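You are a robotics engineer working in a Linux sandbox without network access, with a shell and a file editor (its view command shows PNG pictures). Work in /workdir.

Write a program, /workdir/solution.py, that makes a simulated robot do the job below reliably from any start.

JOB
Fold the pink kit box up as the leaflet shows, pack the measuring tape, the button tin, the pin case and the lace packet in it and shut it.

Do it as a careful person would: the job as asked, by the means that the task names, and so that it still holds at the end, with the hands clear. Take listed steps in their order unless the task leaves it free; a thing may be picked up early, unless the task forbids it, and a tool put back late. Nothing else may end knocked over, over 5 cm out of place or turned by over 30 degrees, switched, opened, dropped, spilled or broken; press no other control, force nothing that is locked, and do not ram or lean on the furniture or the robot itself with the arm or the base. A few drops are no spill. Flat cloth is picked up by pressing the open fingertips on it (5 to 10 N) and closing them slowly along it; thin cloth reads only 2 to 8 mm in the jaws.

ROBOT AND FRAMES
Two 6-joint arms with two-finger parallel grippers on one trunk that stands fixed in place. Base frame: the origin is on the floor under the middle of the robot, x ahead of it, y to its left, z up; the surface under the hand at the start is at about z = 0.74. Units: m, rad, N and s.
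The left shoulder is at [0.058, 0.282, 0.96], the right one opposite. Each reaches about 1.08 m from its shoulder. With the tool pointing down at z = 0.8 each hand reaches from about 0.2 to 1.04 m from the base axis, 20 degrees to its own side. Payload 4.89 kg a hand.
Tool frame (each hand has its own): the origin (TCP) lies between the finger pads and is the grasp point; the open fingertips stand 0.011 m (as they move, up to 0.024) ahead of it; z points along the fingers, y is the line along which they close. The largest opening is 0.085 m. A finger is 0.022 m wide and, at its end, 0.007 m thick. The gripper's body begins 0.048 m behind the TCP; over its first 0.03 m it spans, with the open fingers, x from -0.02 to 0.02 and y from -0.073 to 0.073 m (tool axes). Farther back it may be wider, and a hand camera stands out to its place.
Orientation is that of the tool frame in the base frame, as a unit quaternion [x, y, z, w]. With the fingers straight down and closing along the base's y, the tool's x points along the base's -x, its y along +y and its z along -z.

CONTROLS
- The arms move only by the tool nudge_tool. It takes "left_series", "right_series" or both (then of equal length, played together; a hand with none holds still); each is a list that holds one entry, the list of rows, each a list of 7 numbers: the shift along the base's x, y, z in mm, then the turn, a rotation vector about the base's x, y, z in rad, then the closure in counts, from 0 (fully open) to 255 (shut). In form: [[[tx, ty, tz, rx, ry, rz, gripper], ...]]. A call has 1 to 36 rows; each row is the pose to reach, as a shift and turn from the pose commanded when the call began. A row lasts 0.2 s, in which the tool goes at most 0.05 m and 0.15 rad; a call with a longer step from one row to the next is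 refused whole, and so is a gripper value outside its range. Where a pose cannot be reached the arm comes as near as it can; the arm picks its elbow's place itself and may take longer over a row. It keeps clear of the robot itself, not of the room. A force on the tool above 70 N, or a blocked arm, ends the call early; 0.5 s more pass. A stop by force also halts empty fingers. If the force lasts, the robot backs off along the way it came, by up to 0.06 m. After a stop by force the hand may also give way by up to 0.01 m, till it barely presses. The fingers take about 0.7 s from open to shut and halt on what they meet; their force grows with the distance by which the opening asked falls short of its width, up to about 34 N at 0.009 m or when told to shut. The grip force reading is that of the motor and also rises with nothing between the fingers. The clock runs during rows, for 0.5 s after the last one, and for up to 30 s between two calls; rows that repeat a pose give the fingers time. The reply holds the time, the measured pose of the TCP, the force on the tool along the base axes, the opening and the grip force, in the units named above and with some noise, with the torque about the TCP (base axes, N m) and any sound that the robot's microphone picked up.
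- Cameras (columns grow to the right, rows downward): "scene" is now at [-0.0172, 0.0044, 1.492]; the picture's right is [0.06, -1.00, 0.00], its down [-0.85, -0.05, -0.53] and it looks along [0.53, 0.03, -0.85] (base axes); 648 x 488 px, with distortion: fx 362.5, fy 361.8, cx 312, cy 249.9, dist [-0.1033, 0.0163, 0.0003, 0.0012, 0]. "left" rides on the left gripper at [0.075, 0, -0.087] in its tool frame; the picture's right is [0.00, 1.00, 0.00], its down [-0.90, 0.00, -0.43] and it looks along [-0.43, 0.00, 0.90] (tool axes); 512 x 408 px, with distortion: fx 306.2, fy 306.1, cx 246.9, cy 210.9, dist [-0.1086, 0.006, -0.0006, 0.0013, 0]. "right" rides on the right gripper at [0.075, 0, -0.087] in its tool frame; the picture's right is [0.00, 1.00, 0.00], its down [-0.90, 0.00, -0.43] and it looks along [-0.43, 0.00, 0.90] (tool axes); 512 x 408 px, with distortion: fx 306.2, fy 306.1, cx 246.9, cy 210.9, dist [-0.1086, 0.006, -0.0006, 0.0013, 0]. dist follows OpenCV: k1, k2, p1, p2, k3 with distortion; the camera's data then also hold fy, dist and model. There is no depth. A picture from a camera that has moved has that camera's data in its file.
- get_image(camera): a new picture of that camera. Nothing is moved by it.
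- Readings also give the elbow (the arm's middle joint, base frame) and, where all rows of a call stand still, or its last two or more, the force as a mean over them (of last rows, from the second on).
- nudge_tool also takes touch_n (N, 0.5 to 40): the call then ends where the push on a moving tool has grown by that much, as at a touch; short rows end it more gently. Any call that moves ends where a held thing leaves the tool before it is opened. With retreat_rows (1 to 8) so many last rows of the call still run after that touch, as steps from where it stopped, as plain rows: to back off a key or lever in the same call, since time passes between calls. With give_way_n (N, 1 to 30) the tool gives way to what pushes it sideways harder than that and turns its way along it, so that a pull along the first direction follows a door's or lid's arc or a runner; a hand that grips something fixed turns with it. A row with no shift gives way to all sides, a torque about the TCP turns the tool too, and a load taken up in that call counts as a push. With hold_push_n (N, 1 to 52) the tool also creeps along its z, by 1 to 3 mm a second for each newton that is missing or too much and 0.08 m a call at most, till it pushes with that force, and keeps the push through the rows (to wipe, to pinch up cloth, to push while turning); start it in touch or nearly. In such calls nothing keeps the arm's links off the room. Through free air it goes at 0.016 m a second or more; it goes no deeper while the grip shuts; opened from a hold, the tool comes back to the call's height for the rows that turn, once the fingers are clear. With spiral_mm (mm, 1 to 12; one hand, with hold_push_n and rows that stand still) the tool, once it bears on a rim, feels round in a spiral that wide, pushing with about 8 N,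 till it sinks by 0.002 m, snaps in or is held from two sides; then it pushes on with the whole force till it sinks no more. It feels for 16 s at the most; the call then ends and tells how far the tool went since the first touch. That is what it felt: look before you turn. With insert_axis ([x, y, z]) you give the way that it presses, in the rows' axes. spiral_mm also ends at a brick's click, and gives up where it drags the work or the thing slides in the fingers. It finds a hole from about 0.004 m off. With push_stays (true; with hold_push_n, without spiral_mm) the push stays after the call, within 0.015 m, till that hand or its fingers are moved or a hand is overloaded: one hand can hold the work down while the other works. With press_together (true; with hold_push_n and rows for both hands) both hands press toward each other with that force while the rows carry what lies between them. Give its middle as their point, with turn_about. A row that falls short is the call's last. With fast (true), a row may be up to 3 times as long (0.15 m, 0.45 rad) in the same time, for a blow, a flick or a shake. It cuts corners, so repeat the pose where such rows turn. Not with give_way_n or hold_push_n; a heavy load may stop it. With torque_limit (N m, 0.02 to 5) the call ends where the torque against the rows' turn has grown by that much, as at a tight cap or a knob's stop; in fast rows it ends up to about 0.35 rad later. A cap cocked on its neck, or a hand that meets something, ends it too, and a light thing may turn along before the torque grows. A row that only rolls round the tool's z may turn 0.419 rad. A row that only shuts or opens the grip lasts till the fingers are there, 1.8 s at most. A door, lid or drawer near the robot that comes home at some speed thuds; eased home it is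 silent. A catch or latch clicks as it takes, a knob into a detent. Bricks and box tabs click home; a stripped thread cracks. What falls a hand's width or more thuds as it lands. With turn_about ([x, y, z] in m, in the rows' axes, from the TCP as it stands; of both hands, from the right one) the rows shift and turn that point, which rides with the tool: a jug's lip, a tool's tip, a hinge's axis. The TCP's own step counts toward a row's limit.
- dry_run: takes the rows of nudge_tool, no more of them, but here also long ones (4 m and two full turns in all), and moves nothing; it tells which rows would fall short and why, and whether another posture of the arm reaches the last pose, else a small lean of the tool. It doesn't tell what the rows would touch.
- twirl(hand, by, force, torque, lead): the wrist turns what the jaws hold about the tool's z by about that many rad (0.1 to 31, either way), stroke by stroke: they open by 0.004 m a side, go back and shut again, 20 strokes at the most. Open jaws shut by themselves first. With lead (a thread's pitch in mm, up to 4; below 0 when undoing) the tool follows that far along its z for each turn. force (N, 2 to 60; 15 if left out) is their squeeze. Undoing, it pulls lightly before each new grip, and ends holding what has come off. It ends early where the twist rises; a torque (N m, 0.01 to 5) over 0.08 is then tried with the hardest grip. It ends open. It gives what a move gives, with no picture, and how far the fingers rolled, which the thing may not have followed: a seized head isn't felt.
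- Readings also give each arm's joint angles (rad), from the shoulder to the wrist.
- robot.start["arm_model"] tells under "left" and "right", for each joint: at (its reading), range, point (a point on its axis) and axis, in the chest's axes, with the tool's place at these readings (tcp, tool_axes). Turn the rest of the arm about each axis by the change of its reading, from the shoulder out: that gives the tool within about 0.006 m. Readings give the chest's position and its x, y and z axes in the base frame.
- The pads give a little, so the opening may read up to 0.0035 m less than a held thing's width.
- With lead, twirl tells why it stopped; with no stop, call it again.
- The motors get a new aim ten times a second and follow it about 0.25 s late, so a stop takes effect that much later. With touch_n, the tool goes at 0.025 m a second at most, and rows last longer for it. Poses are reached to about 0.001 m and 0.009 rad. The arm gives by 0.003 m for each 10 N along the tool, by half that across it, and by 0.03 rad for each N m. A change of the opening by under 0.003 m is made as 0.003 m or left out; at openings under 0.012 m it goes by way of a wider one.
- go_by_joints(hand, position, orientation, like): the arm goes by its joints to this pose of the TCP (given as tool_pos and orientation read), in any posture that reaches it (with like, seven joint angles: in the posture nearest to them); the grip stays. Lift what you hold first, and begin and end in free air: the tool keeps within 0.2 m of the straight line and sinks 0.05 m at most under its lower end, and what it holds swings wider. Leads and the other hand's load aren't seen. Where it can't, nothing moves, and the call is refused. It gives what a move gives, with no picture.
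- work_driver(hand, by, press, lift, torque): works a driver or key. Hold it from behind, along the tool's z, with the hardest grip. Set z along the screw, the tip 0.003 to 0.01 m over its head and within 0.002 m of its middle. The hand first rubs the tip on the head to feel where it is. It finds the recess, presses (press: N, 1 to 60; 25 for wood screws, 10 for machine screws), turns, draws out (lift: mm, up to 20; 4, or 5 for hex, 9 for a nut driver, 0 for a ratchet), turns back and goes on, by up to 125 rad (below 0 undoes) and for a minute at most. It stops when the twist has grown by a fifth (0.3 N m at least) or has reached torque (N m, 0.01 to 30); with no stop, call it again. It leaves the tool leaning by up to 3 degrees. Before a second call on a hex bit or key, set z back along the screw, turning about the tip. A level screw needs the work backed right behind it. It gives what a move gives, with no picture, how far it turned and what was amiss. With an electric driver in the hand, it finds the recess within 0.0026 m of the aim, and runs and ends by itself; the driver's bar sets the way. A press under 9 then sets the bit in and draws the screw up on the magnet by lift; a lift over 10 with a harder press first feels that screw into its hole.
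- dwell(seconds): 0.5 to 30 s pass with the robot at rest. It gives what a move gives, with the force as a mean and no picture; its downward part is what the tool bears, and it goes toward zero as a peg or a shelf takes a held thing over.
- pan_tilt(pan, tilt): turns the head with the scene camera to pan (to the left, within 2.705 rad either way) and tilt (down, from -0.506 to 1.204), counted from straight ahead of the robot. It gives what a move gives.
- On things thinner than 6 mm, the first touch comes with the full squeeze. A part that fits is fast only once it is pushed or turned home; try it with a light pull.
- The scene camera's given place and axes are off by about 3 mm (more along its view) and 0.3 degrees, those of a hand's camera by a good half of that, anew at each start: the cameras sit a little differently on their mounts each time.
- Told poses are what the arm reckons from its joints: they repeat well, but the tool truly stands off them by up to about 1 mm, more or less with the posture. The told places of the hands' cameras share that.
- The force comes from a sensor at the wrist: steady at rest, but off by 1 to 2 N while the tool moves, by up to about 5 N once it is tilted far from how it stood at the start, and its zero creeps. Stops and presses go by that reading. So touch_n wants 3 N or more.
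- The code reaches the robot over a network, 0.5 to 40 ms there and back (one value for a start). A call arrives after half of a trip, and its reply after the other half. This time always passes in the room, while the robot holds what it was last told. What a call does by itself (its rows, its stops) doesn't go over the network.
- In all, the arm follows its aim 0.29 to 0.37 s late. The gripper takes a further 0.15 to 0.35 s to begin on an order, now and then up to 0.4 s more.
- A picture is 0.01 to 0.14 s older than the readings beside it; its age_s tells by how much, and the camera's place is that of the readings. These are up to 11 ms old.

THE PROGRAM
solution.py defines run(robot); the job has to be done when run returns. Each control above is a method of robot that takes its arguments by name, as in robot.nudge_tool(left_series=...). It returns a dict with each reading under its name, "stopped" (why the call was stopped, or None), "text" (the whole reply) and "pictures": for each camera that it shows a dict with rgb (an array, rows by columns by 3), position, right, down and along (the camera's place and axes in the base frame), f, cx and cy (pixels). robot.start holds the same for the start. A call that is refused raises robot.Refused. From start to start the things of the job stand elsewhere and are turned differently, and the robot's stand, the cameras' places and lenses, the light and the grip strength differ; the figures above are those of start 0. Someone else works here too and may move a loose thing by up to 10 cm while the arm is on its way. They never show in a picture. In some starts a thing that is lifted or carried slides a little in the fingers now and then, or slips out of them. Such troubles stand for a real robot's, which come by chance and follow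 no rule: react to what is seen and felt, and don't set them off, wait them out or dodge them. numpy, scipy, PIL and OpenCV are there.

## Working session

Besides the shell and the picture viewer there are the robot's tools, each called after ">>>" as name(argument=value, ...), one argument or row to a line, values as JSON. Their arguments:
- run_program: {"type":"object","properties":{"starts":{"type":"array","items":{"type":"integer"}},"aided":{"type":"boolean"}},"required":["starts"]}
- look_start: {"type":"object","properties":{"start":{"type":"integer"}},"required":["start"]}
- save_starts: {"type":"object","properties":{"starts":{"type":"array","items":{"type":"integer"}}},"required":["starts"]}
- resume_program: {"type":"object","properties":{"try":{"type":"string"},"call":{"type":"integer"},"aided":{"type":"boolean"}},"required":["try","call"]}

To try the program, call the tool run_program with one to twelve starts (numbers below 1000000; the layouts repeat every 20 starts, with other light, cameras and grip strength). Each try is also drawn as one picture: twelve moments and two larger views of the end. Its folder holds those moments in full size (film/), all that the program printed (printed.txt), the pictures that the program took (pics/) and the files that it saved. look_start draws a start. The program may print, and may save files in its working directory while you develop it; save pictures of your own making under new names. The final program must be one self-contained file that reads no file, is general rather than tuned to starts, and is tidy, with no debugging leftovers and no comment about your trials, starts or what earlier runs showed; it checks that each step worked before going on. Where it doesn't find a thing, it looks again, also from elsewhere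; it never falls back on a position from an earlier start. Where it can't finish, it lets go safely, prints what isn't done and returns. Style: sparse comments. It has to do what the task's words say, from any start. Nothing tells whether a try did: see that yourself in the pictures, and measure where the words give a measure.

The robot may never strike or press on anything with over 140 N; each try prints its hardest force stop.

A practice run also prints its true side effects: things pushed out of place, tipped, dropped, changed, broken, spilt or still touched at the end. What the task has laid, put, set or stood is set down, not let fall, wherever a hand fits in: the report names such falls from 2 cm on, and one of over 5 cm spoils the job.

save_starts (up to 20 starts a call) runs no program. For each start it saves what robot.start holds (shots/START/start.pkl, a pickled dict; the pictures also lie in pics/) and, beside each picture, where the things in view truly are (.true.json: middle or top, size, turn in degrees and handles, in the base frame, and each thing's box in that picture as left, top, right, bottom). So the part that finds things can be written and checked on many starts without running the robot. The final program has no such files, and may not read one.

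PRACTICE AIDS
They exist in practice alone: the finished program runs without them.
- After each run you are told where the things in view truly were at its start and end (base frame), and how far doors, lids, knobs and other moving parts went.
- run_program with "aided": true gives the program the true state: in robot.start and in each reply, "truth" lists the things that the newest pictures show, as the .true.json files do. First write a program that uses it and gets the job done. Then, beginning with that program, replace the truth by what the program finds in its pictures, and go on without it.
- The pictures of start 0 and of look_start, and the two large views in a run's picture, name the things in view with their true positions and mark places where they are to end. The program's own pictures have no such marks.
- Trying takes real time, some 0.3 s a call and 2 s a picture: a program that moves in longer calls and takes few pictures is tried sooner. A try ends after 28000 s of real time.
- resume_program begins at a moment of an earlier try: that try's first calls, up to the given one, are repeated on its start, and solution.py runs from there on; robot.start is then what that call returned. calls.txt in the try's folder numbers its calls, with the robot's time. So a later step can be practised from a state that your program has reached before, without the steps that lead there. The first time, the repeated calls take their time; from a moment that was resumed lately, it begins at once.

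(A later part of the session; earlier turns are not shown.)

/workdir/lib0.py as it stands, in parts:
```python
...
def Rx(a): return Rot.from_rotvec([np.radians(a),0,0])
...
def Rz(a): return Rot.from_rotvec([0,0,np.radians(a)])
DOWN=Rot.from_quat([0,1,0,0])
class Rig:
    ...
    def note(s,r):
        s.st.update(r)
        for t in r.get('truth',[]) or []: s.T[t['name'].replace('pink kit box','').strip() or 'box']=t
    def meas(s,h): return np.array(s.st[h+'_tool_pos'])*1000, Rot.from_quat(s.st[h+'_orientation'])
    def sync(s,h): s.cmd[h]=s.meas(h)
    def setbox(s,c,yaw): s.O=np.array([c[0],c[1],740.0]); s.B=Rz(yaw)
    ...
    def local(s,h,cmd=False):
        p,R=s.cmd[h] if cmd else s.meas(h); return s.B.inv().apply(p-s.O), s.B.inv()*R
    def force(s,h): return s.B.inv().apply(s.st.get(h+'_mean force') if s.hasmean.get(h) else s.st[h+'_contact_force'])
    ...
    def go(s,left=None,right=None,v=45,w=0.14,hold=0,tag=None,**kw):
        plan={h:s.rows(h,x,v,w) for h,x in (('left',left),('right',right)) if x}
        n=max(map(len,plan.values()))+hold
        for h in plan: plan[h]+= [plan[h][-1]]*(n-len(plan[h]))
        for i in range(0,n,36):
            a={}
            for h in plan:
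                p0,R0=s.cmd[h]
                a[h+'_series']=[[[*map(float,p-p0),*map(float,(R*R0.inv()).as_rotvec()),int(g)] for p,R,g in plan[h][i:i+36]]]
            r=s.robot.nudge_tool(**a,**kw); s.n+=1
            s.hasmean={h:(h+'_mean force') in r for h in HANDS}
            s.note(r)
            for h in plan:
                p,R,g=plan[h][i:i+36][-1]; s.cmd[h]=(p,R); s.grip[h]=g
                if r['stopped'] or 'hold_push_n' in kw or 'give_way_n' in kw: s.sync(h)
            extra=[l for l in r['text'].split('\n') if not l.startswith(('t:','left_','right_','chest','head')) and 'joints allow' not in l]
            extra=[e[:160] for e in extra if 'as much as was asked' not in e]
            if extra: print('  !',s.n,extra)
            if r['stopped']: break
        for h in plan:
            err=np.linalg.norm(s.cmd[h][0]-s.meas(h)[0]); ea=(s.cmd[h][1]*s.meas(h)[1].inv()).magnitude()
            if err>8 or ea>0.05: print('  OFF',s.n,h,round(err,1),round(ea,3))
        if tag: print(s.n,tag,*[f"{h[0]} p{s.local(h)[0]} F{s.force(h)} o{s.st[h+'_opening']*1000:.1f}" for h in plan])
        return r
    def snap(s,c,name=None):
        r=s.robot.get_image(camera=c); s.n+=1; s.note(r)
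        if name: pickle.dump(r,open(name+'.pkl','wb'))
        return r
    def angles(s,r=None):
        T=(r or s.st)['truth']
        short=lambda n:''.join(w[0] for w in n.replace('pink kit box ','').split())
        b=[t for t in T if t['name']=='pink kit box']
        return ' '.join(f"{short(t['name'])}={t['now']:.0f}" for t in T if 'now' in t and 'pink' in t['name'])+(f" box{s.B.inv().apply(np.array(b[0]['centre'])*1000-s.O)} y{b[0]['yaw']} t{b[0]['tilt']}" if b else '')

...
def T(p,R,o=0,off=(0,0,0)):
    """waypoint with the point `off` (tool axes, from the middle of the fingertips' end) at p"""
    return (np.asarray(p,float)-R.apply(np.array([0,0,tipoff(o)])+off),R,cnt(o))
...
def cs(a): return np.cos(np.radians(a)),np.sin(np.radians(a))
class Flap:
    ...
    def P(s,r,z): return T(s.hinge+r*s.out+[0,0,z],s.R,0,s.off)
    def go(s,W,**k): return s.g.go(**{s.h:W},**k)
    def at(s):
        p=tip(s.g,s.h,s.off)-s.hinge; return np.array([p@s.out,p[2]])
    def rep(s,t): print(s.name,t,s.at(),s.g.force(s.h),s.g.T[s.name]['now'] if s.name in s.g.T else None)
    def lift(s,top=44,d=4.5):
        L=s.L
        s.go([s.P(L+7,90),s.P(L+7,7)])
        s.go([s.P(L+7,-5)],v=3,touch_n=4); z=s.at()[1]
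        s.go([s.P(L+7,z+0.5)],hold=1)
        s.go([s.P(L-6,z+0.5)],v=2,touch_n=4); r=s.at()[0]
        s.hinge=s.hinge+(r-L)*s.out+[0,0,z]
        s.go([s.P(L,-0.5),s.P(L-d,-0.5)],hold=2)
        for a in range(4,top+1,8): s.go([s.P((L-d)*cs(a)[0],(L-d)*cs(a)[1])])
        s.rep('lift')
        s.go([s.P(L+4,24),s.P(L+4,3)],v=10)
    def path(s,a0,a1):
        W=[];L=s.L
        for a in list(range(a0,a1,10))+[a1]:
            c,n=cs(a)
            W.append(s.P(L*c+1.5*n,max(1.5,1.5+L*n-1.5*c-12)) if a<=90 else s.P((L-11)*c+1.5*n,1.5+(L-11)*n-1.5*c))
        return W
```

>>> run_program(
  starts=[0],
  aided=true,
)

```text
start 0: the program ran to its end; ended at 371 s after 67 calls; force stops 0; side effects: kit box is still touched; picture: runs/014_start0/film.png
truly, at the start (base frame, m): pink kit box middle [0.457, 0.212, 0.741], turned 5.0 degrees; measuring tape middle [0.346, -0.138, 0.752], turned -74.0 degrees; pink kit box inside top [0.456, 0.214, 0.743], turned 5.0 degrees; button tin middle [0.424, -0.147, 0.754], turned -102.0 degrees; pin case middle [0.498, -0.147, 0.753], turned -90.0 degrees; lace packet middle [0.572, -0.154, 0.752], turned -97.0 degrees; pink kit box right side middle [0.572, 0.222, 0.741], turned to 0.0 degrees (shut 90.0, open 0.0); pink kit box right back ear middle [0.562, 0.327, 0.741], turned to 0.0 degrees (shut 90.0, open 0.0); box leaflet middle [0.796, 0.115, 0.873], turned -98.0 degrees; pink kit box right front ear middle [0.581, 0.115, 0.741], turned to -0.0 degrees (shut 90.0, open 0.0); pink kit box right lid wing middle [0.543, 0.43, 0.741], turned to 0.0 degrees (shut 90.0, open 0.0); folded yellow t-shirt middle [0.612, -0.445, 0.771], turned -89.0 degrees; pink kit box back wall middle [0.447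, 0.317, 0.741], turned to -0.0 degrees (shut 90.0, open 0.0); notions tray middle [0.46, -0.146, 0.745], turned -94.0 degrees; folded yellow t-shirt middle [0.622, -0.441, 0.75], turned -91.0 degrees; pink kit box front wall middle [0.466, 0.107, 0.741], turned to -0.0 degrees (shut 90.0, open 0.0)
truly, at the end (base frame, m): pink kit box middle [0.457, 0.213, 0.741], turned 5.0 degrees; measuring tape middle [0.346, -0.138, 0.752], turned -74.0 degrees; pink kit box inside top [0.457, 0.215, 0.743], turned 5.0 degrees; button tin middle [0.424, -0.147, 0.754], turned -102.0 degrees; pink kit box back wall middle [0.449, 0.319, 0.742], turned to 0.4 degrees (shut 90.0, open 0.0); pink kit box right back ear middle [0.546, 0.326, 0.765], turned to -9.4 degrees (shut 90.0, open 0.0); pink kit box right side middle [0.55, 0.221, 0.766], turned to 85.8 degrees (shut 90.0, open 0.0); pink kit box left back ear middle [0.334, 0.309, 0.742], turned to 0.5 degrees (shut 90.0, open 0.0); pink kit box lid middle [0.44, 0.419, 0.742], turned to -0.4 degrees (shut 90.0, open 0.0); pink kit box right front ear middle [0.564, 0.115, 0.765], turned to -9.4 degrees (shut 90.0, open 0.0); pink kit box left side middle [0.342, 0.204, 0.742], turned to 0.4 degrees (shut 90.0, open 0.0); pink kit box right lid wing middle [0.545, 0.431, 0.742], turned to -0.0 degrees (shut 90.0, open 0.0); pink kit box left lid wing middle [0.335, 0.414, 0.742], turned to -0.0 degrees (shut 90.0, open 0.0); pink kit box front wall middle [0.466, 0.108, 0.742], turned to -0.0 degrees (shut 90.0, open 0.0); box leaflet middle [0.796, 0.115, 0.873], turned -98.0 degrees; pink kit box wall top middle [0.468, 0.081, 0.742], turned to -0.0 degrees (shut 90.0, open 0.0)
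truly, parts that move: pink kit box right side turns from 90 (shut) to 0 (open) degrees: 0 at the start, 0 to 143.8 on the way, 85.8 at the end; pink kit box right back ear turns from 90 (shut) to 0 (open) degrees: 0 at the start, -21.6 to 0.3 on the way, -9.4 at the end; pink kit box right front ear turns from 90 (shut) to 0 (open) degrees: -0 at the start, -21.6 to -0 on the way, -9.4 at the end; pink kit box right lid wing turns from 90 (shut) to 0 (open) degrees: 0 at the start, 0 to 0 on the way, -0 at the end; pink kit box back wall turns from 90 (shut) to 0 (open) degrees: -0 at the start, -0 to 0.4 on the way, 0.4 at the end; pink kit box front wall turns from 90 (shut) to 0 (open) degrees: -0 at the start, -0 to -0 on the way, -0 at the end; pink kit box left back ear turns from 90 (shut) to 0 (open) degrees: 0 at the start, 0 to 0.5 on the way, 0.5 at the end; pink kit box lid turns from 90 (shut) to 0 (open) degrees: 0 at the start, -0.4 to 0 on the way, -0.4 at the end
left side lift [29.9 30.4] [ 0.2 -0.  -0.5] 0.1
left side push122 [-19.1  33. ] [-0.2  0.2  0.1] 0.1
     rest 0.1 ear 0.3 0.3
left side push122 [-19.   33.1] [-0.3  0.1 -0.2] 0.1
     rest 0.2 ear 0.3 0.3
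left side push122 [-19.1  32.7] [-0.2 -0.1  0.3] 0.2
     rest 0.2 ear 0.3 0.3
left side push122 [-19.2  33.3] [-0.   0.5 -0.3] 0.2
     rest 0.2 ear 0.3 0.3
left side push122 [-19.1  33.8] [-0.2  0.3 -0.1] 0.2
     rest 0.2 ear 0.3 0.3
left side push122 [-18.7  33. ] [-0.4  0.4  0.2] 0.2
     rest 0.3 ear 0.3 0.4
right side lift [35.5 31.3] [10.6 -1.4  3.5] 40.5
right side push125 [-18.7  34.3] [ 3.2 -0.4  3.5] 119.9
     rest 61.9 ear 0.3 0.3
right side push130 [-22.3  30.7] [3.8 0.3 1.7] 127.8
     rest 67.6 ear 0.2 0.2
right side push135 [-24.5  29.1] [ 2.7 -1.3  2.1] 132.4
     rest 72.3 ear -0.3 -0.3
right side push140 [-26.1  27.7] [4.4 0.8 4.1] 135.5
     rest 75.7 ear -2.1 -1.2
right side push140 [-26.4  27.9] [3.9 0.6 4.6] 135.9
     rest 81.1 ear -2.8 -1.1
right side push146 [-27.6  26.1] [5.9 0.5 6.9] 138.9
     rest 83.2 ear -8.4 -0.8
right side push152 [-29.   24.6] [6.8 0.1 9.8] 142.2
     rest 85.8 ear -15.7 -9.4
      bw=0 rbe=-9 rs=86 lbe=0 l=-0 rfe=-9 ls=0 rlw=-0 llw=-0 fw=-0 box[0.6 1.  1. ] y5.0 t0
```

```bash
cd /workdir; python3 - <<'EOF'
s=open('lib0.py').read()
i=s.index('    def lift(s,top'); j=s.index('    def path(s,a0')
s=s[:i]+'''    def push(s): return s.g.force(s.h)@s.out
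    def lift(s,top=40,d=7,step=10):
        L=s.L
        for attempt in range(3):
            s.go([s.P(L+6,6)])
            s.go([s.P(L+6,-5)],v=5,touch_n=4); z=s.at()[1]
            s.go([s.P(L+6,z+0.7),s.P(L-6,z+0.7)],v=4,touch_n=4); r=s.at()[0]
            s.hinge=s.hinge+(r-L)*s.out+[0,0,z]
            s.go([s.P(L,-0.5),s.P(L-d,-0.5)],hold=1); s.rep('push')
            for a in range(step,top+1,step):
                s.go([s.P((L-d)*cs(a)[0],(L-d/2)*cs(a)[1])])
                if s.push()<2: break
            s.rep('lift')
            ok=s.push()>=2
            s.go([s.P(L+4,L*cs(top)[1]-4),s.P(L+4,3)],v=12)
            if ok: return
'''+s[j:]
s+='''
def hold(g,h,p,R,o,n=40):
    g.go(**{h:[T([*p,90],R,o),T([*p,12],R,o)]})
    g.go(**{h:[T([*p,12],R,o)]*6},hold_push_n=n,push_stays=True,insert_axis=[0,0,-1])
def unhold(g,h,dz=90):
    p,R=g.local(h); g.sync(h); g.go(**{h:[(p+[0,0,dz],R)]})
def ear_path(sg,eg,b0,b1,z=20,r=40,lean=4):
    W=[]
    for b in np.linspace(b0,b1,int(abs(b1-b0)/15)+2):
        c,n=cs(b); d=np.array([-sg*n,eg*c]); nr=np.array([sg*c,eg*n])
        p=np.array([sg*(91.5+lean),eg*78])+r*d+nr*(1.4+11*abs(c)+7*abs(n))
        W.append(T([*p,z],DOWN))
    return W
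def ear(g,h,sg,eg,peak=160,hold=5):
    W=ear_path(sg,eg,-22,peak)
    g.go(**{h:[(W[0][0]+[0,0,60],DOWN,255)]+W},v=30,hold=hold)
    a=g.angles()
    W=ear_path(sg,eg,peak,60)
    g.go(**{h:W+[(W[-1][0]+[0,0,60],DOWN,255)]},v=30)
    print('ear',sg,eg,a,'\\n     ',g.angles())
def truthbox(g):
    b=g.T['box']; g.setbox(np.array(b['centre'])*1000,b['yaw'])
'''
open('lib0.py','w').write(s)
EOF
cat > e.py <<'EOF'
def run(robot):
    g=Rig(robot); g.setbox([456.5,212],5.0)
    RH=Rx(35)*Rz(90)*DOWN
    g.go(left=[T([-150,25,100],DOWN)],right=[T([0,-55,120],RH,50)])
    hold(g,'right',(0,-55),RH,50,45)
    for name,sg in [('left side',-1),('right side',1)]:
        f=Flap(g,'left',name,(sg*139.5,25),(sg,0),48,DOWN)
        f.go([f.P(54,80)])
        f.lift()
        f.go(f.path(20,152),v=10,hold=30); f.rep('over')
        f.go(f.path(60,152)[::-1]+[f.P(25,80)],v=15); f.rep('rest')
    for sg in (1,-1): ear(g,'left',sg,1)
    g.go(left=[T([-50,150,150],DOWN)])
    unhold(g,'right')
    LH=Rx(-35)*Rz(-90)*DOWN
    g.go(right=[T([-110,-115,100],DOWN)],left=[T([0,15,120],LH,50)])
    hold(g,'left',(0,15),LH,50,45)
    for sg in (-1,1): ear(g,'right',sg,-1)
    g.go(right=[T([0,-150,120],Rz(90)*DOWN)])
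    g.snap('right','s1');print('     ',g.angles(),g.st['t'])
EOF
cat lib0.py e.py > solution.py
```

```text
(no output)
```

>>> run_program(
  starts=[0],
  aided=true,
)

```text
start 0: the program ran to its end; ended at 130 s after 62 calls; force stops 2, the hardest at 70 N; side effects: kit box is still touched; picture: runs/015_start0/film.png
truly, at the start (base frame, m): pink kit box middle [0.457, 0.212, 0.741], turned 5.0 degrees; measuring tape middle [0.346, -0.138, 0.752], turned -74.0 degrees; pink kit box inside top [0.456, 0.214, 0.743], turned 5.0 degrees; button tin middle [0.424, -0.147, 0.754], turned -102.0 degrees; pin case middle [0.498, -0.147, 0.753], turned -90.0 degrees; lace packet middle [0.572, -0.154, 0.752], turned -97.0 degrees; pink kit box right side middle [0.572, 0.222, 0.741], turned to 0.0 degrees (shut 90.0, open 0.0); pink kit box right back ear middle [0.562, 0.327, 0.741], turned to 0.0 degrees (shut 90.0, open 0.0); box leaflet middle [0.796, 0.115, 0.873], turned -98.0 degrees; pink kit box right front ear middle [0.581, 0.115, 0.741], turned to -0.0 degrees (shut 90.0, open 0.0); pink kit box right lid wing middle [0.543, 0.43, 0.741], turned to 0.0 degrees (shut 90.0, open 0.0); folded yellow t-shirt middle [0.612, -0.445, 0.771], turned -89.0 degrees; pink kit box back wall middle [0.447, 0.317, 0.741], turned to -0.0 degrees (shut 90.0, open 0.0); notions tray middle [0.46, -0.146, 0.745], turned -94.0 degrees; folded yellow t-shirt middle [0.622, -0.441, 0.75], turned -91.0 degrees; pink kit box front wall middle [0.466, 0.107, 0.741], turned to -0.0 degrees (shut 90.0, open 0.0)
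truly, at the end (base frame, m): pink kit box middle [0.473, 0.215, 0.741], turned 5.0 degrees; measuring tape middle [0.346, -0.138, 0.752], turned -74.0 degrees; pink kit box inside top [0.473, 0.217, 0.743], turned 5.0 degrees; button tin middle [0.424, -0.147, 0.754], turned -102.0 degrees; pin case middle [0.498, -0.147, 0.753], turned -90.0 degrees; lace packet middle [0.572, -0.154, 0.752], turned -97.0 degrees; pink kit box back wall middle [0.464, 0.32, 0.741], turned to 0.1 degrees (shut 90.0, open 0.0); pink kit box left side middle [0.358, 0.205, 0.741], turned to 0.1 degrees (shut 90.0, open 0.0); pink kit box left back ear middle [0.349, 0.31, 0.742], turned to 0.1 degrees (shut 90.0, open 0.0); pink kit box front wall middle [0.482, 0.11, 0.742], turned to 0.0 degrees (shut 90.0, open 0.0); pink kit box right side middle [0.588, 0.225, 0.742], turned to 0.1 degrees (shut 90.0, open 0.0); pink kit box inner wall middle [0.487, 0.056, 0.742], turned to -0.0 degrees (shut 90.0, open 0.0); pink kit box wall top middle [0.484, 0.082, 0.742], turned to -0.0 degrees (shut 90.0, open 0.0); pink kit box right back ear middle [0.579, 0.33, 0.742], turned to 0.1 degrees (shut 90.0, open 0.0); pink kit box left front ear middle [0.367, 0.098, 0.742], turned to 0.0 degrees (shut 90.0, open 0.0); pink kit box lid middle [0.455, 0.421, 0.742], turned to -0.1 degrees (shut 90.0, open 0.0)
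truly, parts that move: pink kit box right side turns from 90 (shut) to 0 (open) degrees: 0 at the start, 0 to 0.1 on the way, 0.1 at the end; pink kit box right back ear turns from 90 (shut) to 0 (open) degrees: 0 at the start, 0 to 0.1 on the way, 0.1 at the end; pink kit box right front ear turns from 90 (shut) to 0 (open) degrees: -0 at the start, -0 to 0.1 on the way, 0.1 at the end; pink kit box right lid wing turns from 90 (shut) to 0 (open) degrees: 0 at the start, 0 to 0 on the way, 0 at the end; pink kit box back wall turns from 90 (shut) to 0 (open) degrees: -0 at the start, -0 to 0.1 on the way, 0.1 at the end; pink kit box front wall turns from 90 (shut) to 0 (open) degrees: -0 at the start, -0 to -0 on the way, 0 at the end; pink kit box left side turns from 90 (shut) to 0 (open) degrees: 0 at the start, 0 to 1.3 on the way, 0.1 at the end; pink kit box left back ear turns from 90 (shut) to 0 (open) degrees: 0 at the start, 0 to 0.1 on the way, 0.1 at the end
, the hardest at 70 N']
  ! 34 ['stops so far: 2, the hardest at 70 N']
  ! 35 ['stops so far: 2, the hardest at 70 N']
  ! 36 ['stops so far: 2, the hardest at 70 N']
right side push [41.5  0.1] [ 1.3 -0.4  2.6] -0.0
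  ! 37 ['stops so far: 2, the hardest at 70 N']
right side lift [40.2  7.6] [-0.3 -0.2 -0.5] -0.0
  ! 38 ['stops so far: 2, the hardest at 70 N']
  ! 39 ['stops so far: 2, the hardest at 70 N']
  ! 40 ['stops so far: 2, the hardest at 70 N']
  ! 41 ['stops so far: 2, the hardest at 70 N']
  ! 42 ['stops so far: 2, the hardest at 70 N']
right side push [41.7 -0.1] [ 1.5 -0.4  2.8] 0.0
  ! 43 ['stops so far: 2, the hardest at 70 N']
right side lift [40.2  7. ] [-0.3 -0.4 -0.1] 0.0
  ! 44 ['stops so far: 2, the hardest at 70 N']
  ! 45 ['stops so far: 2, the hardest at 70 N']
  ! 46 ['stops so far: 2, the hardest at 70 N']
right side over [-31.2  20.2] [-0.2 -0.1  0.4] 0.0
  ! 47 ['stops so far: 2, the hardest at 70 N']
right side rest [25.7 80. ] [-0.4 -0.4 -0.1] 0.0
  ! 48 ['stops so far: 2, the hardest at 70 N']
  ! 49 ['stops so far: 2, the hardest at 70 N']
ear 1 1 fw=0 wt=-0 rs=0 bw=-0 iw=-0 rbe=0 lfe=0 ls=-0 rfe=0 l=-0 box[15.7  1.6  1. ] y5.0 t0 
      fw=0 wt=-0 iw=-0 lfe=0 bw=-0 rbe=0 ls=-0 rfe=0 rs=0 l=0 box[15.7  1.6  2. ] y5.0 t0
  ! 50 ['stops so far: 2, the hardest at 70 N']
  ! 51 ['stops so far: 2, the hardest at 70 N']
ear -1 1 fw=0 ls=-0 wt=-0 lbe=0 iw=-0 lfe=0 bw=-0 rfe=0 rs=0 llw=0 box[16.7  1.6  2. ] y5.0 t0 
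      fw=0 wt=-0 iw=-0 lbe=0 lfe=0 ls=-0 bw=-0 rfe=0 llw=0 rs=0 box[16.7  1.6  1. ] y5.0 t0
  ! 52 ['stops so far: 2, the hardest at 70 N']
  ! 53 ['stops so far: 2, the hardest at 70 N']
  ! 54 ['stops so far: 2, the hardest at 70 N']
  ! 55 ['stops so far: 2, the hardest at 70 N']
  ! 56 ['stops so far: 2, the hardest at 70 N']
  ! 57 ['stops so far: 2, the hardest at 70 N']
  ! 58 ['stops so far: 2, the hardest at 70 N']
ear -1 -1 ls=0 lfe=0 bw=0 fw=0 wt=-0 lbe=0 rs=0 iw=-0 rbe=0 l=-0 box[16.7  1.6  1. ] y5.0 t0 
      bw=0 ls=0 lfe=0 lbe=0 fw=0 wt=-0 rs=0 iw=-0 rbe=0 l=-0 box[16.7  1.6  1. ] y5.0 t0
  ! 59 ['stops so far: 2, the hardest at 70 N']
  ! 60 ['stops so far: 2, the hardest at 70 N']
ear 1 -1 bw=0 fw=0 rs=0 rfe=0 ls=0 wt=-0 lbe=0 iw=-0 rbe=0 lfe=0 box[16.7  1.6  1. ] y5.0 t0 
      bw=0 ls=0 fw=0 wt=-0 rfe=0 iw=-0 lbe=0 rs=0 rbe=0 lfe=0 box[16.7  1.6  1. ] y5.0 t0
  ! 61 ['stops so far: 2, the hardest at 70 N']
      bw=0 ls=0 lbe=0 fw=0 rs=0 iw=-0 wt=-0 rbe=0 lfe=0 l=-0 box[16.7  1.6  1. ] y5.0 t0 130.3
```

```bash
cd /workdir; grep -v 'stops so far: ., the hardest at 70 N.\]$' runs/015_start0/printed.txt | head -20; grep -m3 -n '!' runs/015_start0/printed.txt; head -12 runs/015_start0/calls.txt
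```

```text
  ! 8 ['stops so far: 1, the hardest at 70 N', 'stopped in row 3 (left hand): the force on the tool passed its limit at 70 N (the readings are from after the stop); the commanded pose is now the measured one']
left side push [47.4  0.2] [-0.7 -0.2  1. ] 0.0
left side lift [41.   7.1] [-1.1 -0.4 -0.2] 1.3
  ! 12 ['stops so far: 2, the hardest at 70 N', 'stopped in row 3 (left hand): the force on the tool passed its limit at 70 N (the readings are from after the stop); the commanded pose is now the measured one']
left side push [42.1  0.1] [-0.5 -0.1  0.1] -0.0
left side lift [40.7  7.9] [-0.2 -0.2  0.1] 0.0
left side push [40.7  0.2] [-0.4 -0.3  2.6] -0.0
left side lift [40.7  7.6] [-0.4  0.1 -0.1] -0.0
left side over [-31.9  20.9] [-0.6 -0.3  0.6] -0.0
left side rest [25.4 80. ] [-0.4 -0.5 -0.5] -0.0
right side push [41.3  0.1] [ 0.9 -0.1  2.7] -0.0
right side lift [39.6  7. ] [-0.3 -0.3  0. ] -0.0
right side push [41.5  0.1] [ 1.3 -0.4  2.6] -0.0
right side lift [40.2  7.6] [-0.3 -0.2 -0.5] -0.0
right side push [41.7 -0.1] [ 1.5 -0.4  2.8] 0.0
right side lift [40.2  7. ] [-0.3 -0.4 -0.1] 0.0
right side over [-31.2  20.2] [-0.2 -0.1  0.4] 0.0
right side rest [25.7 80. ] [-0.4 -0.4 -0.1] 0.0
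ear 1 1 fw=0 wt=-0 rs=0 bw=-0 iw=-0 rbe=0 lfe=0 ls=-0 rfe=0 l=-0 box[15.7  1.6  1. ] y5.0 t0 
      fw=0 wt=-0 iw=-0 lfe=0 bw=-0 rbe=0 ls=-0 rfe=0 rs=0 l=0 box[15.7  1.6  2. ] y5.0 t0
1:  ! 8 ['stops so far: 1, the hardest at 70 N', 'stopped in row 3 (left hand): the force on the tool passed its limit at 70 N (the readings are from after the stop); the commanded pose is now the measured one']
3:  ! 9 ['stops so far: 1, the hardest at 70 N']
5:  ! 10 ['stops so far: 1, the hardest at 70 N']
1 3.4 s nudge_tool
2 4.7 s nudge_tool
3 6.5 s nudge_tool
4 8.3 s nudge_tool
5 9.4 s nudge_tool
6 10.7 s nudge_tool
7 12.2 s nudge_tool
8 13.3 s nudge_tool
9 14.2 s nudge_tool
10 15.7 s nudge_tool
11 17.4 s nudge_tool
12 18.6 s nudge_tool
```

```bash
cd /workdir; sed -i "s/if 'as much as was asked' not in e\]/if 'as much as was asked' not in e and 'stops so far' not in e]/" lib0.py; cp e.py e_sides.py; cat > e.py <<'EOF'
def run(robot):
    g=Rig(robot); g.setbox([456.5,212],5.0)
    RH=Rx(35)*Rz(90)*DOWN
    g.go(left=[T([-150,25,100],DOWN)],right=[T([0,-55,120],RH,50)])
    hold(g,'right',(0,-55),RH,50,45)
    for name,sg in [('left side',-1),('right side',1)]:
        s=Flap(g,'left',name,(sg*139.5,25),(sg,0),48,DOWN); L=48
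        s.go([s.P(54,60),s.P(L+6,6)])
        s.go([s.P(L+6,-5)],v=5,touch_n=4); z=s.at()[1]; s.rep('table')
        s.go([s.P(L+6,z+0.7),s.P(L-6,z+0.7)],v=4,touch_n=4); r=s.at()[0]; s.rep('edge')
        s.hinge=s.hinge+(r-L)*s.out+[0,0,z]
        for d in [1,2,3,4,5,6,7]:
            s.go([s.P(L-d,0)],hold=1); s.rep('push%d'%d); print('      ',g.force('right'),g.st['left_wrist_torque'],(g.cmd['left'][1]*g.meas('left')[1].inv()).as_rotvec()*1000)
            if s.push()>17: break
        s.go([s.P(L+6,2),s.P(L+6,60)])
EOF
cat lib0.py e.py > solution.py
```

```text
(no output)
```

>>> run_program(
  starts=[0],
  aided=true,
)

```text
start 0: the program ran to its end; ended at 32 s after 25 calls; force stops 3, the hardest at 70 N; side effects: kit box is still touched; picture: runs/016_start0/film.png
truly, at the start (base frame, m): pink kit box middle [0.457, 0.212, 0.741], turned 5.0 degrees; measuring tape middle [0.346, -0.138, 0.752], turned -74.0 degrees; pink kit box inside top [0.456, 0.214, 0.743], turned 5.0 degrees; button tin middle [0.424, -0.147, 0.754], turned -102.0 degrees; pin case middle [0.498, -0.147, 0.753], turned -90.0 degrees; lace packet middle [0.572, -0.154, 0.752], turned -97.0 degrees; pink kit box right side middle [0.572, 0.222, 0.741], turned to 0.0 degrees (shut 90.0, open 0.0); pink kit box right back ear middle [0.562, 0.327, 0.741], turned to 0.0 degrees (shut 90.0, open 0.0); box leaflet middle [0.796, 0.115, 0.873], turned -98.0 degrees; pink kit box right front ear middle [0.581, 0.115, 0.741], turned to -0.0 degrees (shut 90.0, open 0.0); pink kit box right lid wing middle [0.543, 0.43, 0.741], turned to 0.0 degrees (shut 90.0, open 0.0); folded yellow t-shirt middle [0.612, -0.445, 0.771], turned -89.0 degrees; pink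 kit box back wall middle [0.447, 0.317, 0.741], turned to -0.0 degrees (shut 90.0, open 0.0); notions tray middle [0.46, -0.146, 0.745], turned -94.0 degrees; folded yellow t-shirt middle [0.622, -0.441, 0.75], turned -91.0 degrees; pink kit box front wall middle [0.466, 0.107, 0.741], turned to -0.0 degrees (shut 90.0, open 0.0)
truly, at the end (base frame, m): pink kit box middle [0.445, 0.209, 0.741], turned 7.0 degrees; measuring tape middle [0.346, -0.138, 0.752], turned -74.0 degrees; pink kit box inside top [0.445, 0.211, 0.743], turned 7.0 degrees; button tin middle [0.424, -0.147, 0.754], turned -102.0 degrees; pin case middle [0.498, -0.147, 0.753], turned -90.0 degrees; pink kit box front wall middle [0.458, 0.104, 0.742], turned to 0.0 degrees (shut 90.0, open 0.0); pink kit box wall top middle [0.461, 0.077, 0.742], turned to -0.0 degrees (shut 90.0, open 0.0); pink kit box right side middle [0.56, 0.223, 0.742], turned to 0.0 degrees (shut 90.0, open 0.0); pink kit box inner wall middle [0.464, 0.051, 0.742], turned to -0.0 degrees (shut 90.0, open 0.0); pink kit box right front ear middle [0.573, 0.117, 0.742], turned to 0.0 degrees (shut 90.0, open 0.0); pink kit box right back ear middle [0.547, 0.328, 0.742], turned to 0.0 degrees (shut 90.0, open 0.0); pink kit box left front ear middle [0.343, 0.089, 0.742], turned to 0.0 degrees (shut 90.0, open 0.0); pink kit box left side middle [0.33, 0.196, 0.742], turned to 0.0 degrees (shut 90.0, open 0.0); pink kit box back wall middle [0.432, 0.314, 0.741], turned to -0.0 degrees (shut 90.0, open 0.0); pink kit box right lid wing middle [0.525, 0.43, 0.742], turned to 0.0 degrees (shut 90.0, open 0.0); pink kit box left back ear middle [0.318, 0.3, 0.742], turned to 0.0 degrees (shut 90.0, open 0.0)
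truly, parts that move: pink kit box right side turns from 90 (shut) to 0 (open) degrees: 0 at the start, 0 to 0 on the way, 0 at the end; pink kit box right back ear turns from 90 (shut) to 0 (open) degrees: 0 at the start, 0 to 0 on the way, 0 at the end; pink kit box right front ear turns from 90 (shut) to 0 (open) degrees: -0 at the start, -0 to -0 on the way, 0 at the end; pink kit box right lid wing turns from 90 (shut) to 0 (open) degrees: 0 at the start, 0 to 0 on the way, 0 at the end; pink kit box back wall turns from 90 (shut) to 0 (open) degrees: -0 at the start, -0 to -0 on the way, -0 at the end; pink kit box front wall turns from 90 (shut) to 0 (open) degrees: -0 at the start, -0 to -0 on the way, 0 at the end; pink kit box left side turns from 90 (shut) to 0 (open) degrees: 0 at the start, 0 to 0 on the way, 0 at the end; pink kit box left back ear turns from 90 (shut) to 0 (open) degrees: 0 at the start, 0 to 0 on the way, 0 at the end
  ! 5 ['stopped in row 3 (left hand): the force on the tool passed its limit at 70 N (the readings are from after the stop); the commanded pose is now the measured one']
left side table [55.4 -0.5] [ 0.1 -0.2 -0.5] 0.0
  ! 6 ['stopped in row 1 (left hand): the force on the tool passed its limit at 70 N (the readings are from after the stop); the commanded pose is now the measured one']
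left side edge [55.9  0.1] [-3.7  1.4 -1.8] 0.0
  ! 7 ['stopped in row 1 (left hand): the force on the tool passed its limit at 70 N (the readings are from after the stop); the commanded pose is now the measured one']
left side push1 [46.9 -0.1] [ 0.4 -0.   0.6] 0.0
       [0.3 0.7 0.9] [-0.01, -0.01, 0.02] [0. 0. 0.]
left side push2 [45.8  0. ] [0.  0.  0.6] 0.0
       [0.4 1.1 0.2] [-0.01, 0.0, 0.01] [-1.9 -2.1  1.2]
left side push3 [44.7 -0.2] [-0.1 -0.4  0.4] 0.0
       [0.5 0.8 0.3] [0.04, -0.02, 0.01] [-1.9 -2.1  1.2]
left side push4 [43.7 -0.1] [-0.2  0.3  0.3] 0.0
       [0.5 0.7 0.3] [-0.05, -0.03, 0.0] [-1.9 -2.1  1.2]
left side push5 [42.9 -0.1] [-0.6 -0.   0.5] 0.0
       [0.8 0.6 0.5] [0.01, -0.08, 0.0] [-1.9 -2.1  1.2]
left side push6 [41.8  0. ] [-0.5 -0.2  0.3] 0.0
       [0.5 0.8 0.6] [0.0, -0.09, 0.0] [-1.9 -2.1  1.2]
left side push7 [40.8 -0.3] [-0.4  0.   0.2] 0.0
       [0.5 1.1 0.5] [-0.01, -0.07, 0.01] [-1.9 -2.1  1.2]
right side table [54.  -0.7] [-0.3 -0.2  0.5] 0.0
right side edge [42.2  0.1] [ 0.6 -0.4  0. ] 0.0
right side push1 [47.2  0.2] [1.2 0.5 0.8] -0.0
       [0.2 0.6 0.6] [0.04, -0.02, 0.0] [-1.9 -2.1  1.2]
right side push2 [46.2  0. ] [0.4 0.1 0.2] -0.0
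       [0.2 0.6 0.4] [0.0, -0.04, 0.0] [-1.9 -2.1  1.2]
right side push3 [45.5  0.1] [ 0.7  0.2 -0.3] 0.0
       [-0.   0.6  0.6] [0.05, -0.04, 0.0] [-1.9 -2.1  1.2]
right side push4 [44.7  0.1] [ 0.8 -0.4  0.2] 0.0
       [-0.3  0.4  0.6] [0.1, -0.01, 0.03] [-1.9 -2.1  1.2]
right side push5 [42.8  0.1] [ 0.6 -0.3  0.3] 0.0
       [0.1 0.6 0.4] [0.03, -0.01, 0.03] [-1.9 -2.1  1.2]
right side push6 [42.2  0.1] [0.8 0.6 0.4] 0.0
       [0.2 0.6 0.6] [0.0, -0.04, 0.02] [-1.9 -2.1  1.2]
right side push7 [41.1  0.2] [0.6 0.3 0.3] 0.0
       [-0.   0.6  0.6] [0.01, -0.04, 0.02] [-1.9 -2.1  1.2]
```

```bash
cd /workdir; cat > e.py <<'EOF'
def run(robot):
    g=Rig(robot); g.setbox([456.5,212],5.0)
    RH=Rx(35)*Rz(90)*DOWN
    g.go(left=[T([-150,25,100],DOWN)],right=[T([0,-55,120],RH,50)])
    hold(g,'right',(0,-55),RH,50,45)
    for k in range(5):
        print(g.st['t'],g.local('right')[0],g.st['right_contact_force'],g.st['right_wrist_torque'],g.st['right_opening'],g.st['left_contact_force'])
        g.note(robot.dwell(seconds=0.5))
    s=Flap(g,'left','left side',(-139.5,25),(-1,0),48,DOWN); L=48
    s.go([s.P(54,60),s.P(L+6,6)]); print(g.st['t'],g.local('right')[0],g.st['right_contact_force'])
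    for k in range(3):
        r=s.go([s.P(L+6,-5)],v=5,touch_n=4); print(r['stopped'],g.st['t'],s.at(),g.local('right')[0],g.st['right_contact_force'])
        s.go([s.P(L+6,6)])
EOF
cat lib0.py e.py > solution.py; ls runs/016_start0/film; head -8 runs/016_start0/calls.txt; python3 -c "
import cv2,glob,numpy as np
f=sorted(glob.glob('runs/016_start0/film/*'))
cv2.imwrite('pics/a.png',np.hstack([cv2.imread(f[i]) for i in (2,3)]))"
```

```text
00_0s.png
01_7s.png
02_7s.png
03_12s.png
04_12s.png
05_18s.png
06_18s.png
07_24s.png
08_24s.png
09_29s.png
10_29s.png
11_32s.png
1 3.4 s nudge_tool
2 4.7 s nudge_tool
3 6.5 s nudge_tool
4 7.8 s nudge_tool
5 9.2 s nudge_tool
6 9.8 s nudge_tool
7 10.4 s nudge_tool
8 11.4 s nudge_tool
```

>>> run_program(
  starts=[0],
  aided=true,
)

```text
start 0: the program ran to its end; ended at 19 s after 15 calls; force stops 3, the hardest at 70 N; side effects: kit box is still touched; picture: runs/017_start0/film.png
truly, at the start (base frame, m): pink kit box middle [0.457, 0.212, 0.741], turned 5.0 degrees; measuring tape middle [0.346, -0.138, 0.752], turned -74.0 degrees; pink kit box inside top [0.456, 0.214, 0.743], turned 5.0 degrees; button tin middle [0.424, -0.147, 0.754], turned -102.0 degrees; pin case middle [0.498, -0.147, 0.753], turned -90.0 degrees; lace packet middle [0.572, -0.154, 0.752], turned -97.0 degrees; pink kit box right side middle [0.572, 0.222, 0.741], turned to 0.0 degrees (shut 90.0, open 0.0); pink kit box right back ear middle [0.562, 0.327, 0.741], turned to 0.0 degrees (shut 90.0, open 0.0); box leaflet middle [0.796, 0.115, 0.873], turned -98.0 degrees; pink kit box right front ear middle [0.581, 0.115, 0.741], turned to -0.0 degrees (shut 90.0, open 0.0); pink kit box right lid wing middle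 [0.543, 0.43, 0.741], turned to 0.0 degrees (shut 90.0, open 0.0); folded yellow t-shirt middle [0.612, -0.445, 0.771], turned -89.0 degrees; pink kit box back wall middle [0.447, 0.317, 0.741], turned to -0.0 degrees (shut 90.0, open 0.0); notions tray middle [0.46, -0.146, 0.745], turned -94.0 degrees; folded yellow t-shirt middle [0.622, -0.441, 0.75], turned -91.0 degrees; pink kit box front wall middle [0.466, 0.107, 0.741], turned to -0.0 degrees (shut 90.0, open 0.0)
truly, at the end (base frame, m): pink kit box middle [0.458, 0.212, 0.742], turned 5.0 degrees; measuring tape middle [0.346, -0.138, 0.752], turned -74.0 degrees; pink kit box inside top [0.458, 0.214, 0.743], turned 5.0 degrees; button tin middle [0.424, -0.147, 0.754], turned -102.0 degrees; pin case middle [0.498, -0.147, 0.753], turned -90.0 degrees; pink kit box front wall middle [0.468, 0.107, 0.742], turned to 0.0 degrees (shut 90.0, open 0.0); pink kit box left side middle [0.343, 0.201, 0.742], turned to 0.0 degrees (shut 90.0, open 0.0); pink kit box wall top middle [0.471, 0.08, 0.742], turned to -0.0 degrees (shut 90.0, open 0.0); pink kit box left back ear middle [0.333, 0.306, 0.742], turned to 0.0 degrees (shut 90.0, open 0.0); pink kit box inner wall middle [0.473, 0.053, 0.742], turned to -0.0 degrees (shut 90.0, open 0.0); pink kit box left front ear middle [0.353, 0.094, 0.742], turned to 0.0 degrees (shut 90.0, open 0.0); pink kit box right front ear middle [0.583, 0.116, 0.742], turned to 0.0 degrees (shut 90.0, open 0.0); pink kit box right side middle [0.573, 0.223, 0.742], turned to 0.0 degrees (shut 90.0, open 0.0); pink kit box back wall middle [0.448, 0.317, 0.742], turned to -0.0 degrees (shut 90.0, open 0.0); pink kit box right back ear middle [0.563, 0.328, 0.742], turned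 to 0.0 degrees (shut 90.0, open 0.0); pink kit box lid middle [0.439, 0.417, 0.741], turned to 0.0 degrees (shut 90.0, open 0.0)
truly, parts that move: pink kit box right side turns from 90 (shut) to 0 (open) degrees: 0 at the start, 0 to 0 on the way, 0 at the end; pink kit box right back ear turns from 90 (shut) to 0 (open) degrees: 0 at the start, 0 to 0 on the way, 0 at the end; pink kit box right front ear turns from 90 (shut) to 0 (open) degrees: -0 at the start, -0 to -0 on the way, 0 at the end; pink kit box right lid wing turns from 90 (shut) to 0 (open) degrees: 0 at the start, 0 to 0 on the way, 0 at the end; pink kit box back wall turns from 90 (shut) to 0 (open) degrees: -0 at the start, -0 to -0 on the way, -0 at the end; pink kit box front wall turns from 90 (shut) to 0 (open) degrees: -0 at the start, -0 to -0 on the way, 0 at the end; pink kit box left side turns from 90 (shut) to 0 (open) degrees: 0 at the start, 0 to 0 on the way, 0 at the end; pink kit box left back ear turns from 90 (shut) to 0 (open) degrees: 0 at the start, 0 to 0 on the way, 0 at the end
6.4 [  1.  -66.7  25.3] [-3.7, 1.6, 45.3] [-0.04, 0.66, 0.02] 0.0531 [0.2, -0.1, 0.0]
7.4 [  1.  -66.7  25.3] [-3.6, 1.6, 45.3] [-0.04, 0.67, 0.06] 0.0531 [0.1, -0.3, -0.3]
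8.4 [  1.1 -66.7  25.3] [-3.5, 1.7, 45.3] [-0.06, 0.68, 0.07] 0.0531 [0.2, -0.2, 0.0]
9.4 [  1.1 -66.7  25.3] [-3.7, 1.7, 45.2] [-0.05, 0.65, 0.07] 0.0531 [0.2, -0.2, 0.0]
10.4 [  1.1 -66.7  25.3] [-3.5, 1.3, 45.4] [-0.03, 0.68, 0.11] 0.0531 [0.0, -0.1, -0.1]
12.7 [  1.1 -66.7  25.3] [-4.1, 2.0, 45.5]
  ! 5 ['stopped in row 3 (left hand): the force on the tool passed its limit at 70 N (the readings are from after the stop); the commanded pose is now the measured one']
stopped in row 3 (left hand): the force on the tool passed its limit at 70 N (the readings are from after the stop); the commanded pose is now the measured one 14.0 [54.  -0.8] [  1.1 -67.4  26.5] [-0.7, -1.1, 4.8]
  ! 7 ['stopped in row 3 (left hand): the force on the tool passed its limit at 70 N (the readings are from after the stop); the commanded pose is now the measured one']
stopped in row 3 (left hand): the force on the tool passed its limit at 70 N (the readings are from after the stop); the commanded pose is now the measured one 16.2 [54.1 -0.4] [  0.8 -67.3  26.8] [0.5, 1.1, -0.3]
  ! 9 ['stopped in row 3 (left hand): the force on the tool passed its limit at 70 N (the readings are from after the stop); the commanded pose is now the measured one']
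stopped in row 3 (left hand): the force on the tool passed its limit at 70 N (the readings are from after the stop); the commanded pose is now the measured one 18.3 [53.6 -0.3] [  1.4 -67.1  26.7] [0.1, 1.9, 1.7]
```

View /workdir/pics/a.png

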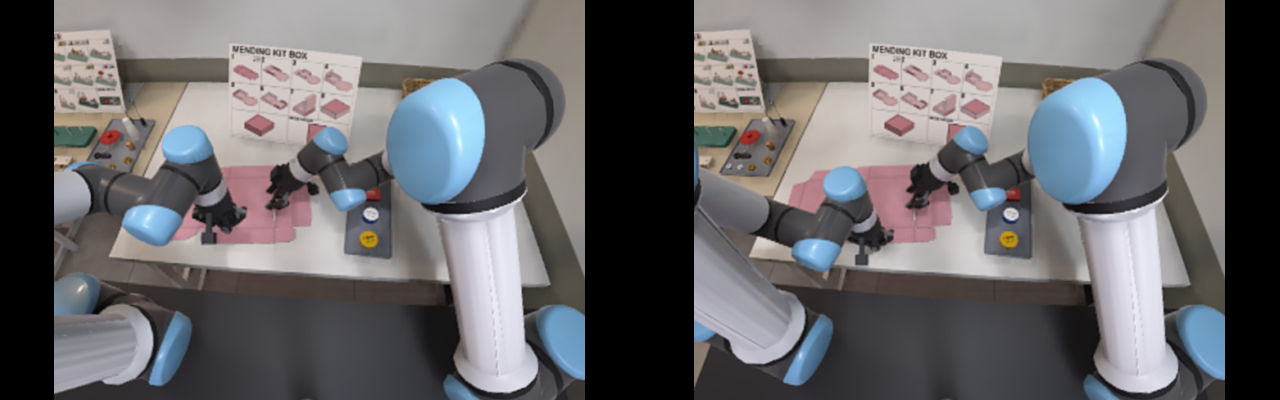

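```bash
cd /workdir; cat > e.py <<'EOF'
def run(robot):
    g=Rig(robot); g.setbox([456.5,212],5.0)
    RH=Rx(35)*Rz(90)*DOWN
    g.go(left=[T([-150,25,100],DOWN)],right=[T([0,-55,120],RH,50)])
    hold(g,'right',(0,-55),RH,50,45)
    s=Flap(g,'left','left side',(-139.5,25),(-1,0),48,DOWN); L=48
    s.go([s.P(54,60),s.P(L+6,4)])
    for v in [1.5,1.5,2,3]:
        r=s.go([s.P(L+6,-3)],v=v,touch_n=4); print(v,r['stopped'][:70],g.st['t'],s.at(),g.force('left'))
        s.go([s.P(L+6,4)])
    s.go([s.P(L+6,-3)],v=1.5,touch_n=4);z=s.at()[1]
    s.go([s.P(L+6,z+0.7),s.P(L-6,z+0.7)],v=2,touch_n=4); r=s.at()[0]; s.rep('edge')
    s.hinge=s.hinge+(r-L)*s.out+[0,0,z]
    for d in [1,3,5,7]:
        s.go([s.P(L-d,-0.3)],v=1,hold=1); s.rep('push%d'%d)
        if s.push()>17: break
EOF
cat lib0.py e.py > solution.py
```

```text
(no output)
```

>>> run_program(
  starts=[0],
  aided=true,
)

```text
start 0: the program ran to its end; ended at 27 s after 18 calls; force stops 0; side effects: kit box is still touched; kit box left side is still touched; picture: runs/018_start0/film.png
truly, at the start (base frame, m): pink kit box middle [0.457, 0.212, 0.741], turned 5.0 degrees; measuring tape middle [0.346, -0.138, 0.752], turned -74.0 degrees; pink kit box inside top [0.456, 0.214, 0.743], turned 5.0 degrees; button tin middle [0.424, -0.147, 0.754], turned -102.0 degrees; pin case middle [0.498, -0.147, 0.753], turned -90.0 degrees; lace packet middle [0.572, -0.154, 0.752], turned -97.0 degrees; pink kit box right side middle [0.572, 0.222, 0.741], turned to 0.0 degrees (shut 90.0, open 0.0); pink kit box right back ear middle [0.562, 0.327, 0.741], turned to 0.0 degrees (shut 90.0, open 0.0); box leaflet middle [0.796, 0.115, 0.873], turned -98.0 degrees; pink kit box right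 front ear middle [0.581, 0.115, 0.741], turned to -0.0 degrees (shut 90.0, open 0.0); pink kit box right lid wing middle [0.543, 0.43, 0.741], turned to 0.0 degrees (shut 90.0, open 0.0); folded yellow t-shirt middle [0.612, -0.445, 0.771], turned -89.0 degrees; pink kit box back wall middle [0.447, 0.317, 0.741], turned to -0.0 degrees (shut 90.0, open 0.0); notions tray middle [0.46, -0.146, 0.745], turned -94.0 degrees; folded yellow t-shirt middle [0.622, -0.441, 0.75], turned -91.0 degrees; pink kit box front wall middle [0.466, 0.107, 0.741], turned to -0.0 degrees (shut 90.0, open 0.0)
truly, at the end (base frame, m): pink kit box middle [0.469, 0.213, 0.741], turned 4.0 degrees; measuring tape middle [0.346, -0.138, 0.752], turned -74.0 degrees; pink kit box inside top [0.469, 0.215, 0.743], turned 4.0 degrees; button tin middle [0.424, -0.147, 0.754], turned -102.0 degrees; pin case middle [0.498, -0.147, 0.753], turned -90.0 degrees; pink kit box front wall middle [0.477, 0.108, 0.742], turned to 0.0 degrees (shut 90.0, open 0.0); pink kit box left side middle [0.354, 0.204, 0.741], turned to -0.0 degrees (shut 90.0, open 0.0); pink kit box wall top middle [0.479, 0.081, 0.742], turned to -0.0 degrees (shut 90.0, open 0.0); pink kit box left back ear middle [0.346, 0.309, 0.742], turned to 0.0 degrees (shut 90.0, open 0.0); pink kit box inner wall middle [0.481, 0.054, 0.742], turned to -0.0 degrees (shut 90.0, open 0.0); pink kit box left front ear middle [0.362, 0.097, 0.742], turned to 0.0 degrees (shut 90.0, open 0.0); pink kit box right front ear middle [0.592, 0.115, 0.742], turned to 0.0 degrees (shut 90.0, open 0.0); pink kit box right side middle [0.584, 0.222, 0.742], turned to 0.0 degrees (shut 90.0, open 0.0); pink kit box back wall middle [0.461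, 0.319, 0.741], turned to 0.0 degrees (shut 90.0, open 0.0); pink kit box left lid wing middle [0.348, 0.414, 0.742], turned to 0.0 degrees (shut 90.0, open 0.0); pink kit box right back ear middle [0.576, 0.327, 0.742], turned to 0.0 degrees (shut 90.0, open 0.0)
truly, parts that move: pink kit box right side turns from 90 (shut) to 0 (open) degrees: 0 at the start, 0 to 0 on the way, 0 at the end; pink kit box right back ear turns from 90 (shut) to 0 (open) degrees: 0 at the start, 0 to 0 on the way, 0 at the end; pink kit box right front ear turns from 90 (shut) to 0 (open) degrees: -0 at the start, -0 to -0 on the way, 0 at the end; pink kit box right lid wing turns from 90 (shut) to 0 (open) degrees: 0 at the start, 0 to 0 on the way, 0 at the end; pink kit box back wall turns from 90 (shut) to 0 (open) degrees: -0 at the start, -0 to -0 on the way, 0 at the end; pink kit box front wall turns from 90 (shut) to 0 (open) degrees: -0 at the start, -0 to 0.1 on the way, 0 at the end; pink kit box left side turns from 90 (shut) to 0 (open) degrees: 0 at the start, 0 to 0 on the way, -0 at the end; pink kit box left back ear turns from 90 (shut) to 0 (open) degrees: 0 at the start, 0 to 0 on the way, 0 at the end
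1.5 stopped in row 5 (left hand): the force on the tool changed by as much 9.3 [54.4 -0.7] [-0.2  0.   0.5]
1.5 stopped in row 5 (left hand): the force on the tool changed by as much 11.9 [54.4 -0.6] [-0.2 -0.5  1. ]
2 stopped in row 4 (left hand): the force on the tool changed by as much 14.2 [54.2  0.2] [-0.9 -0.5  0. ]
3 stopped in row 3 (left hand): the force on the tool changed by as much 16.4 [54.1 -0.4] [-0.9 -0.5  0. ]
left side edge [42.   0.3] [-1.2  0.2  0.3] 0.0
left side push1 [47.  -0.1] [-2. -0.  1.] -0.0
left side push3 [45.4 -0.3] [-1.4  0.2  0.3] -0.0
left side push5 [43.5 -0.2] [-3.4 -0.2  3.5] -0.0
left side push7 [41.4 -0.1] [-3.3 -0.   3.1] -0.0
```

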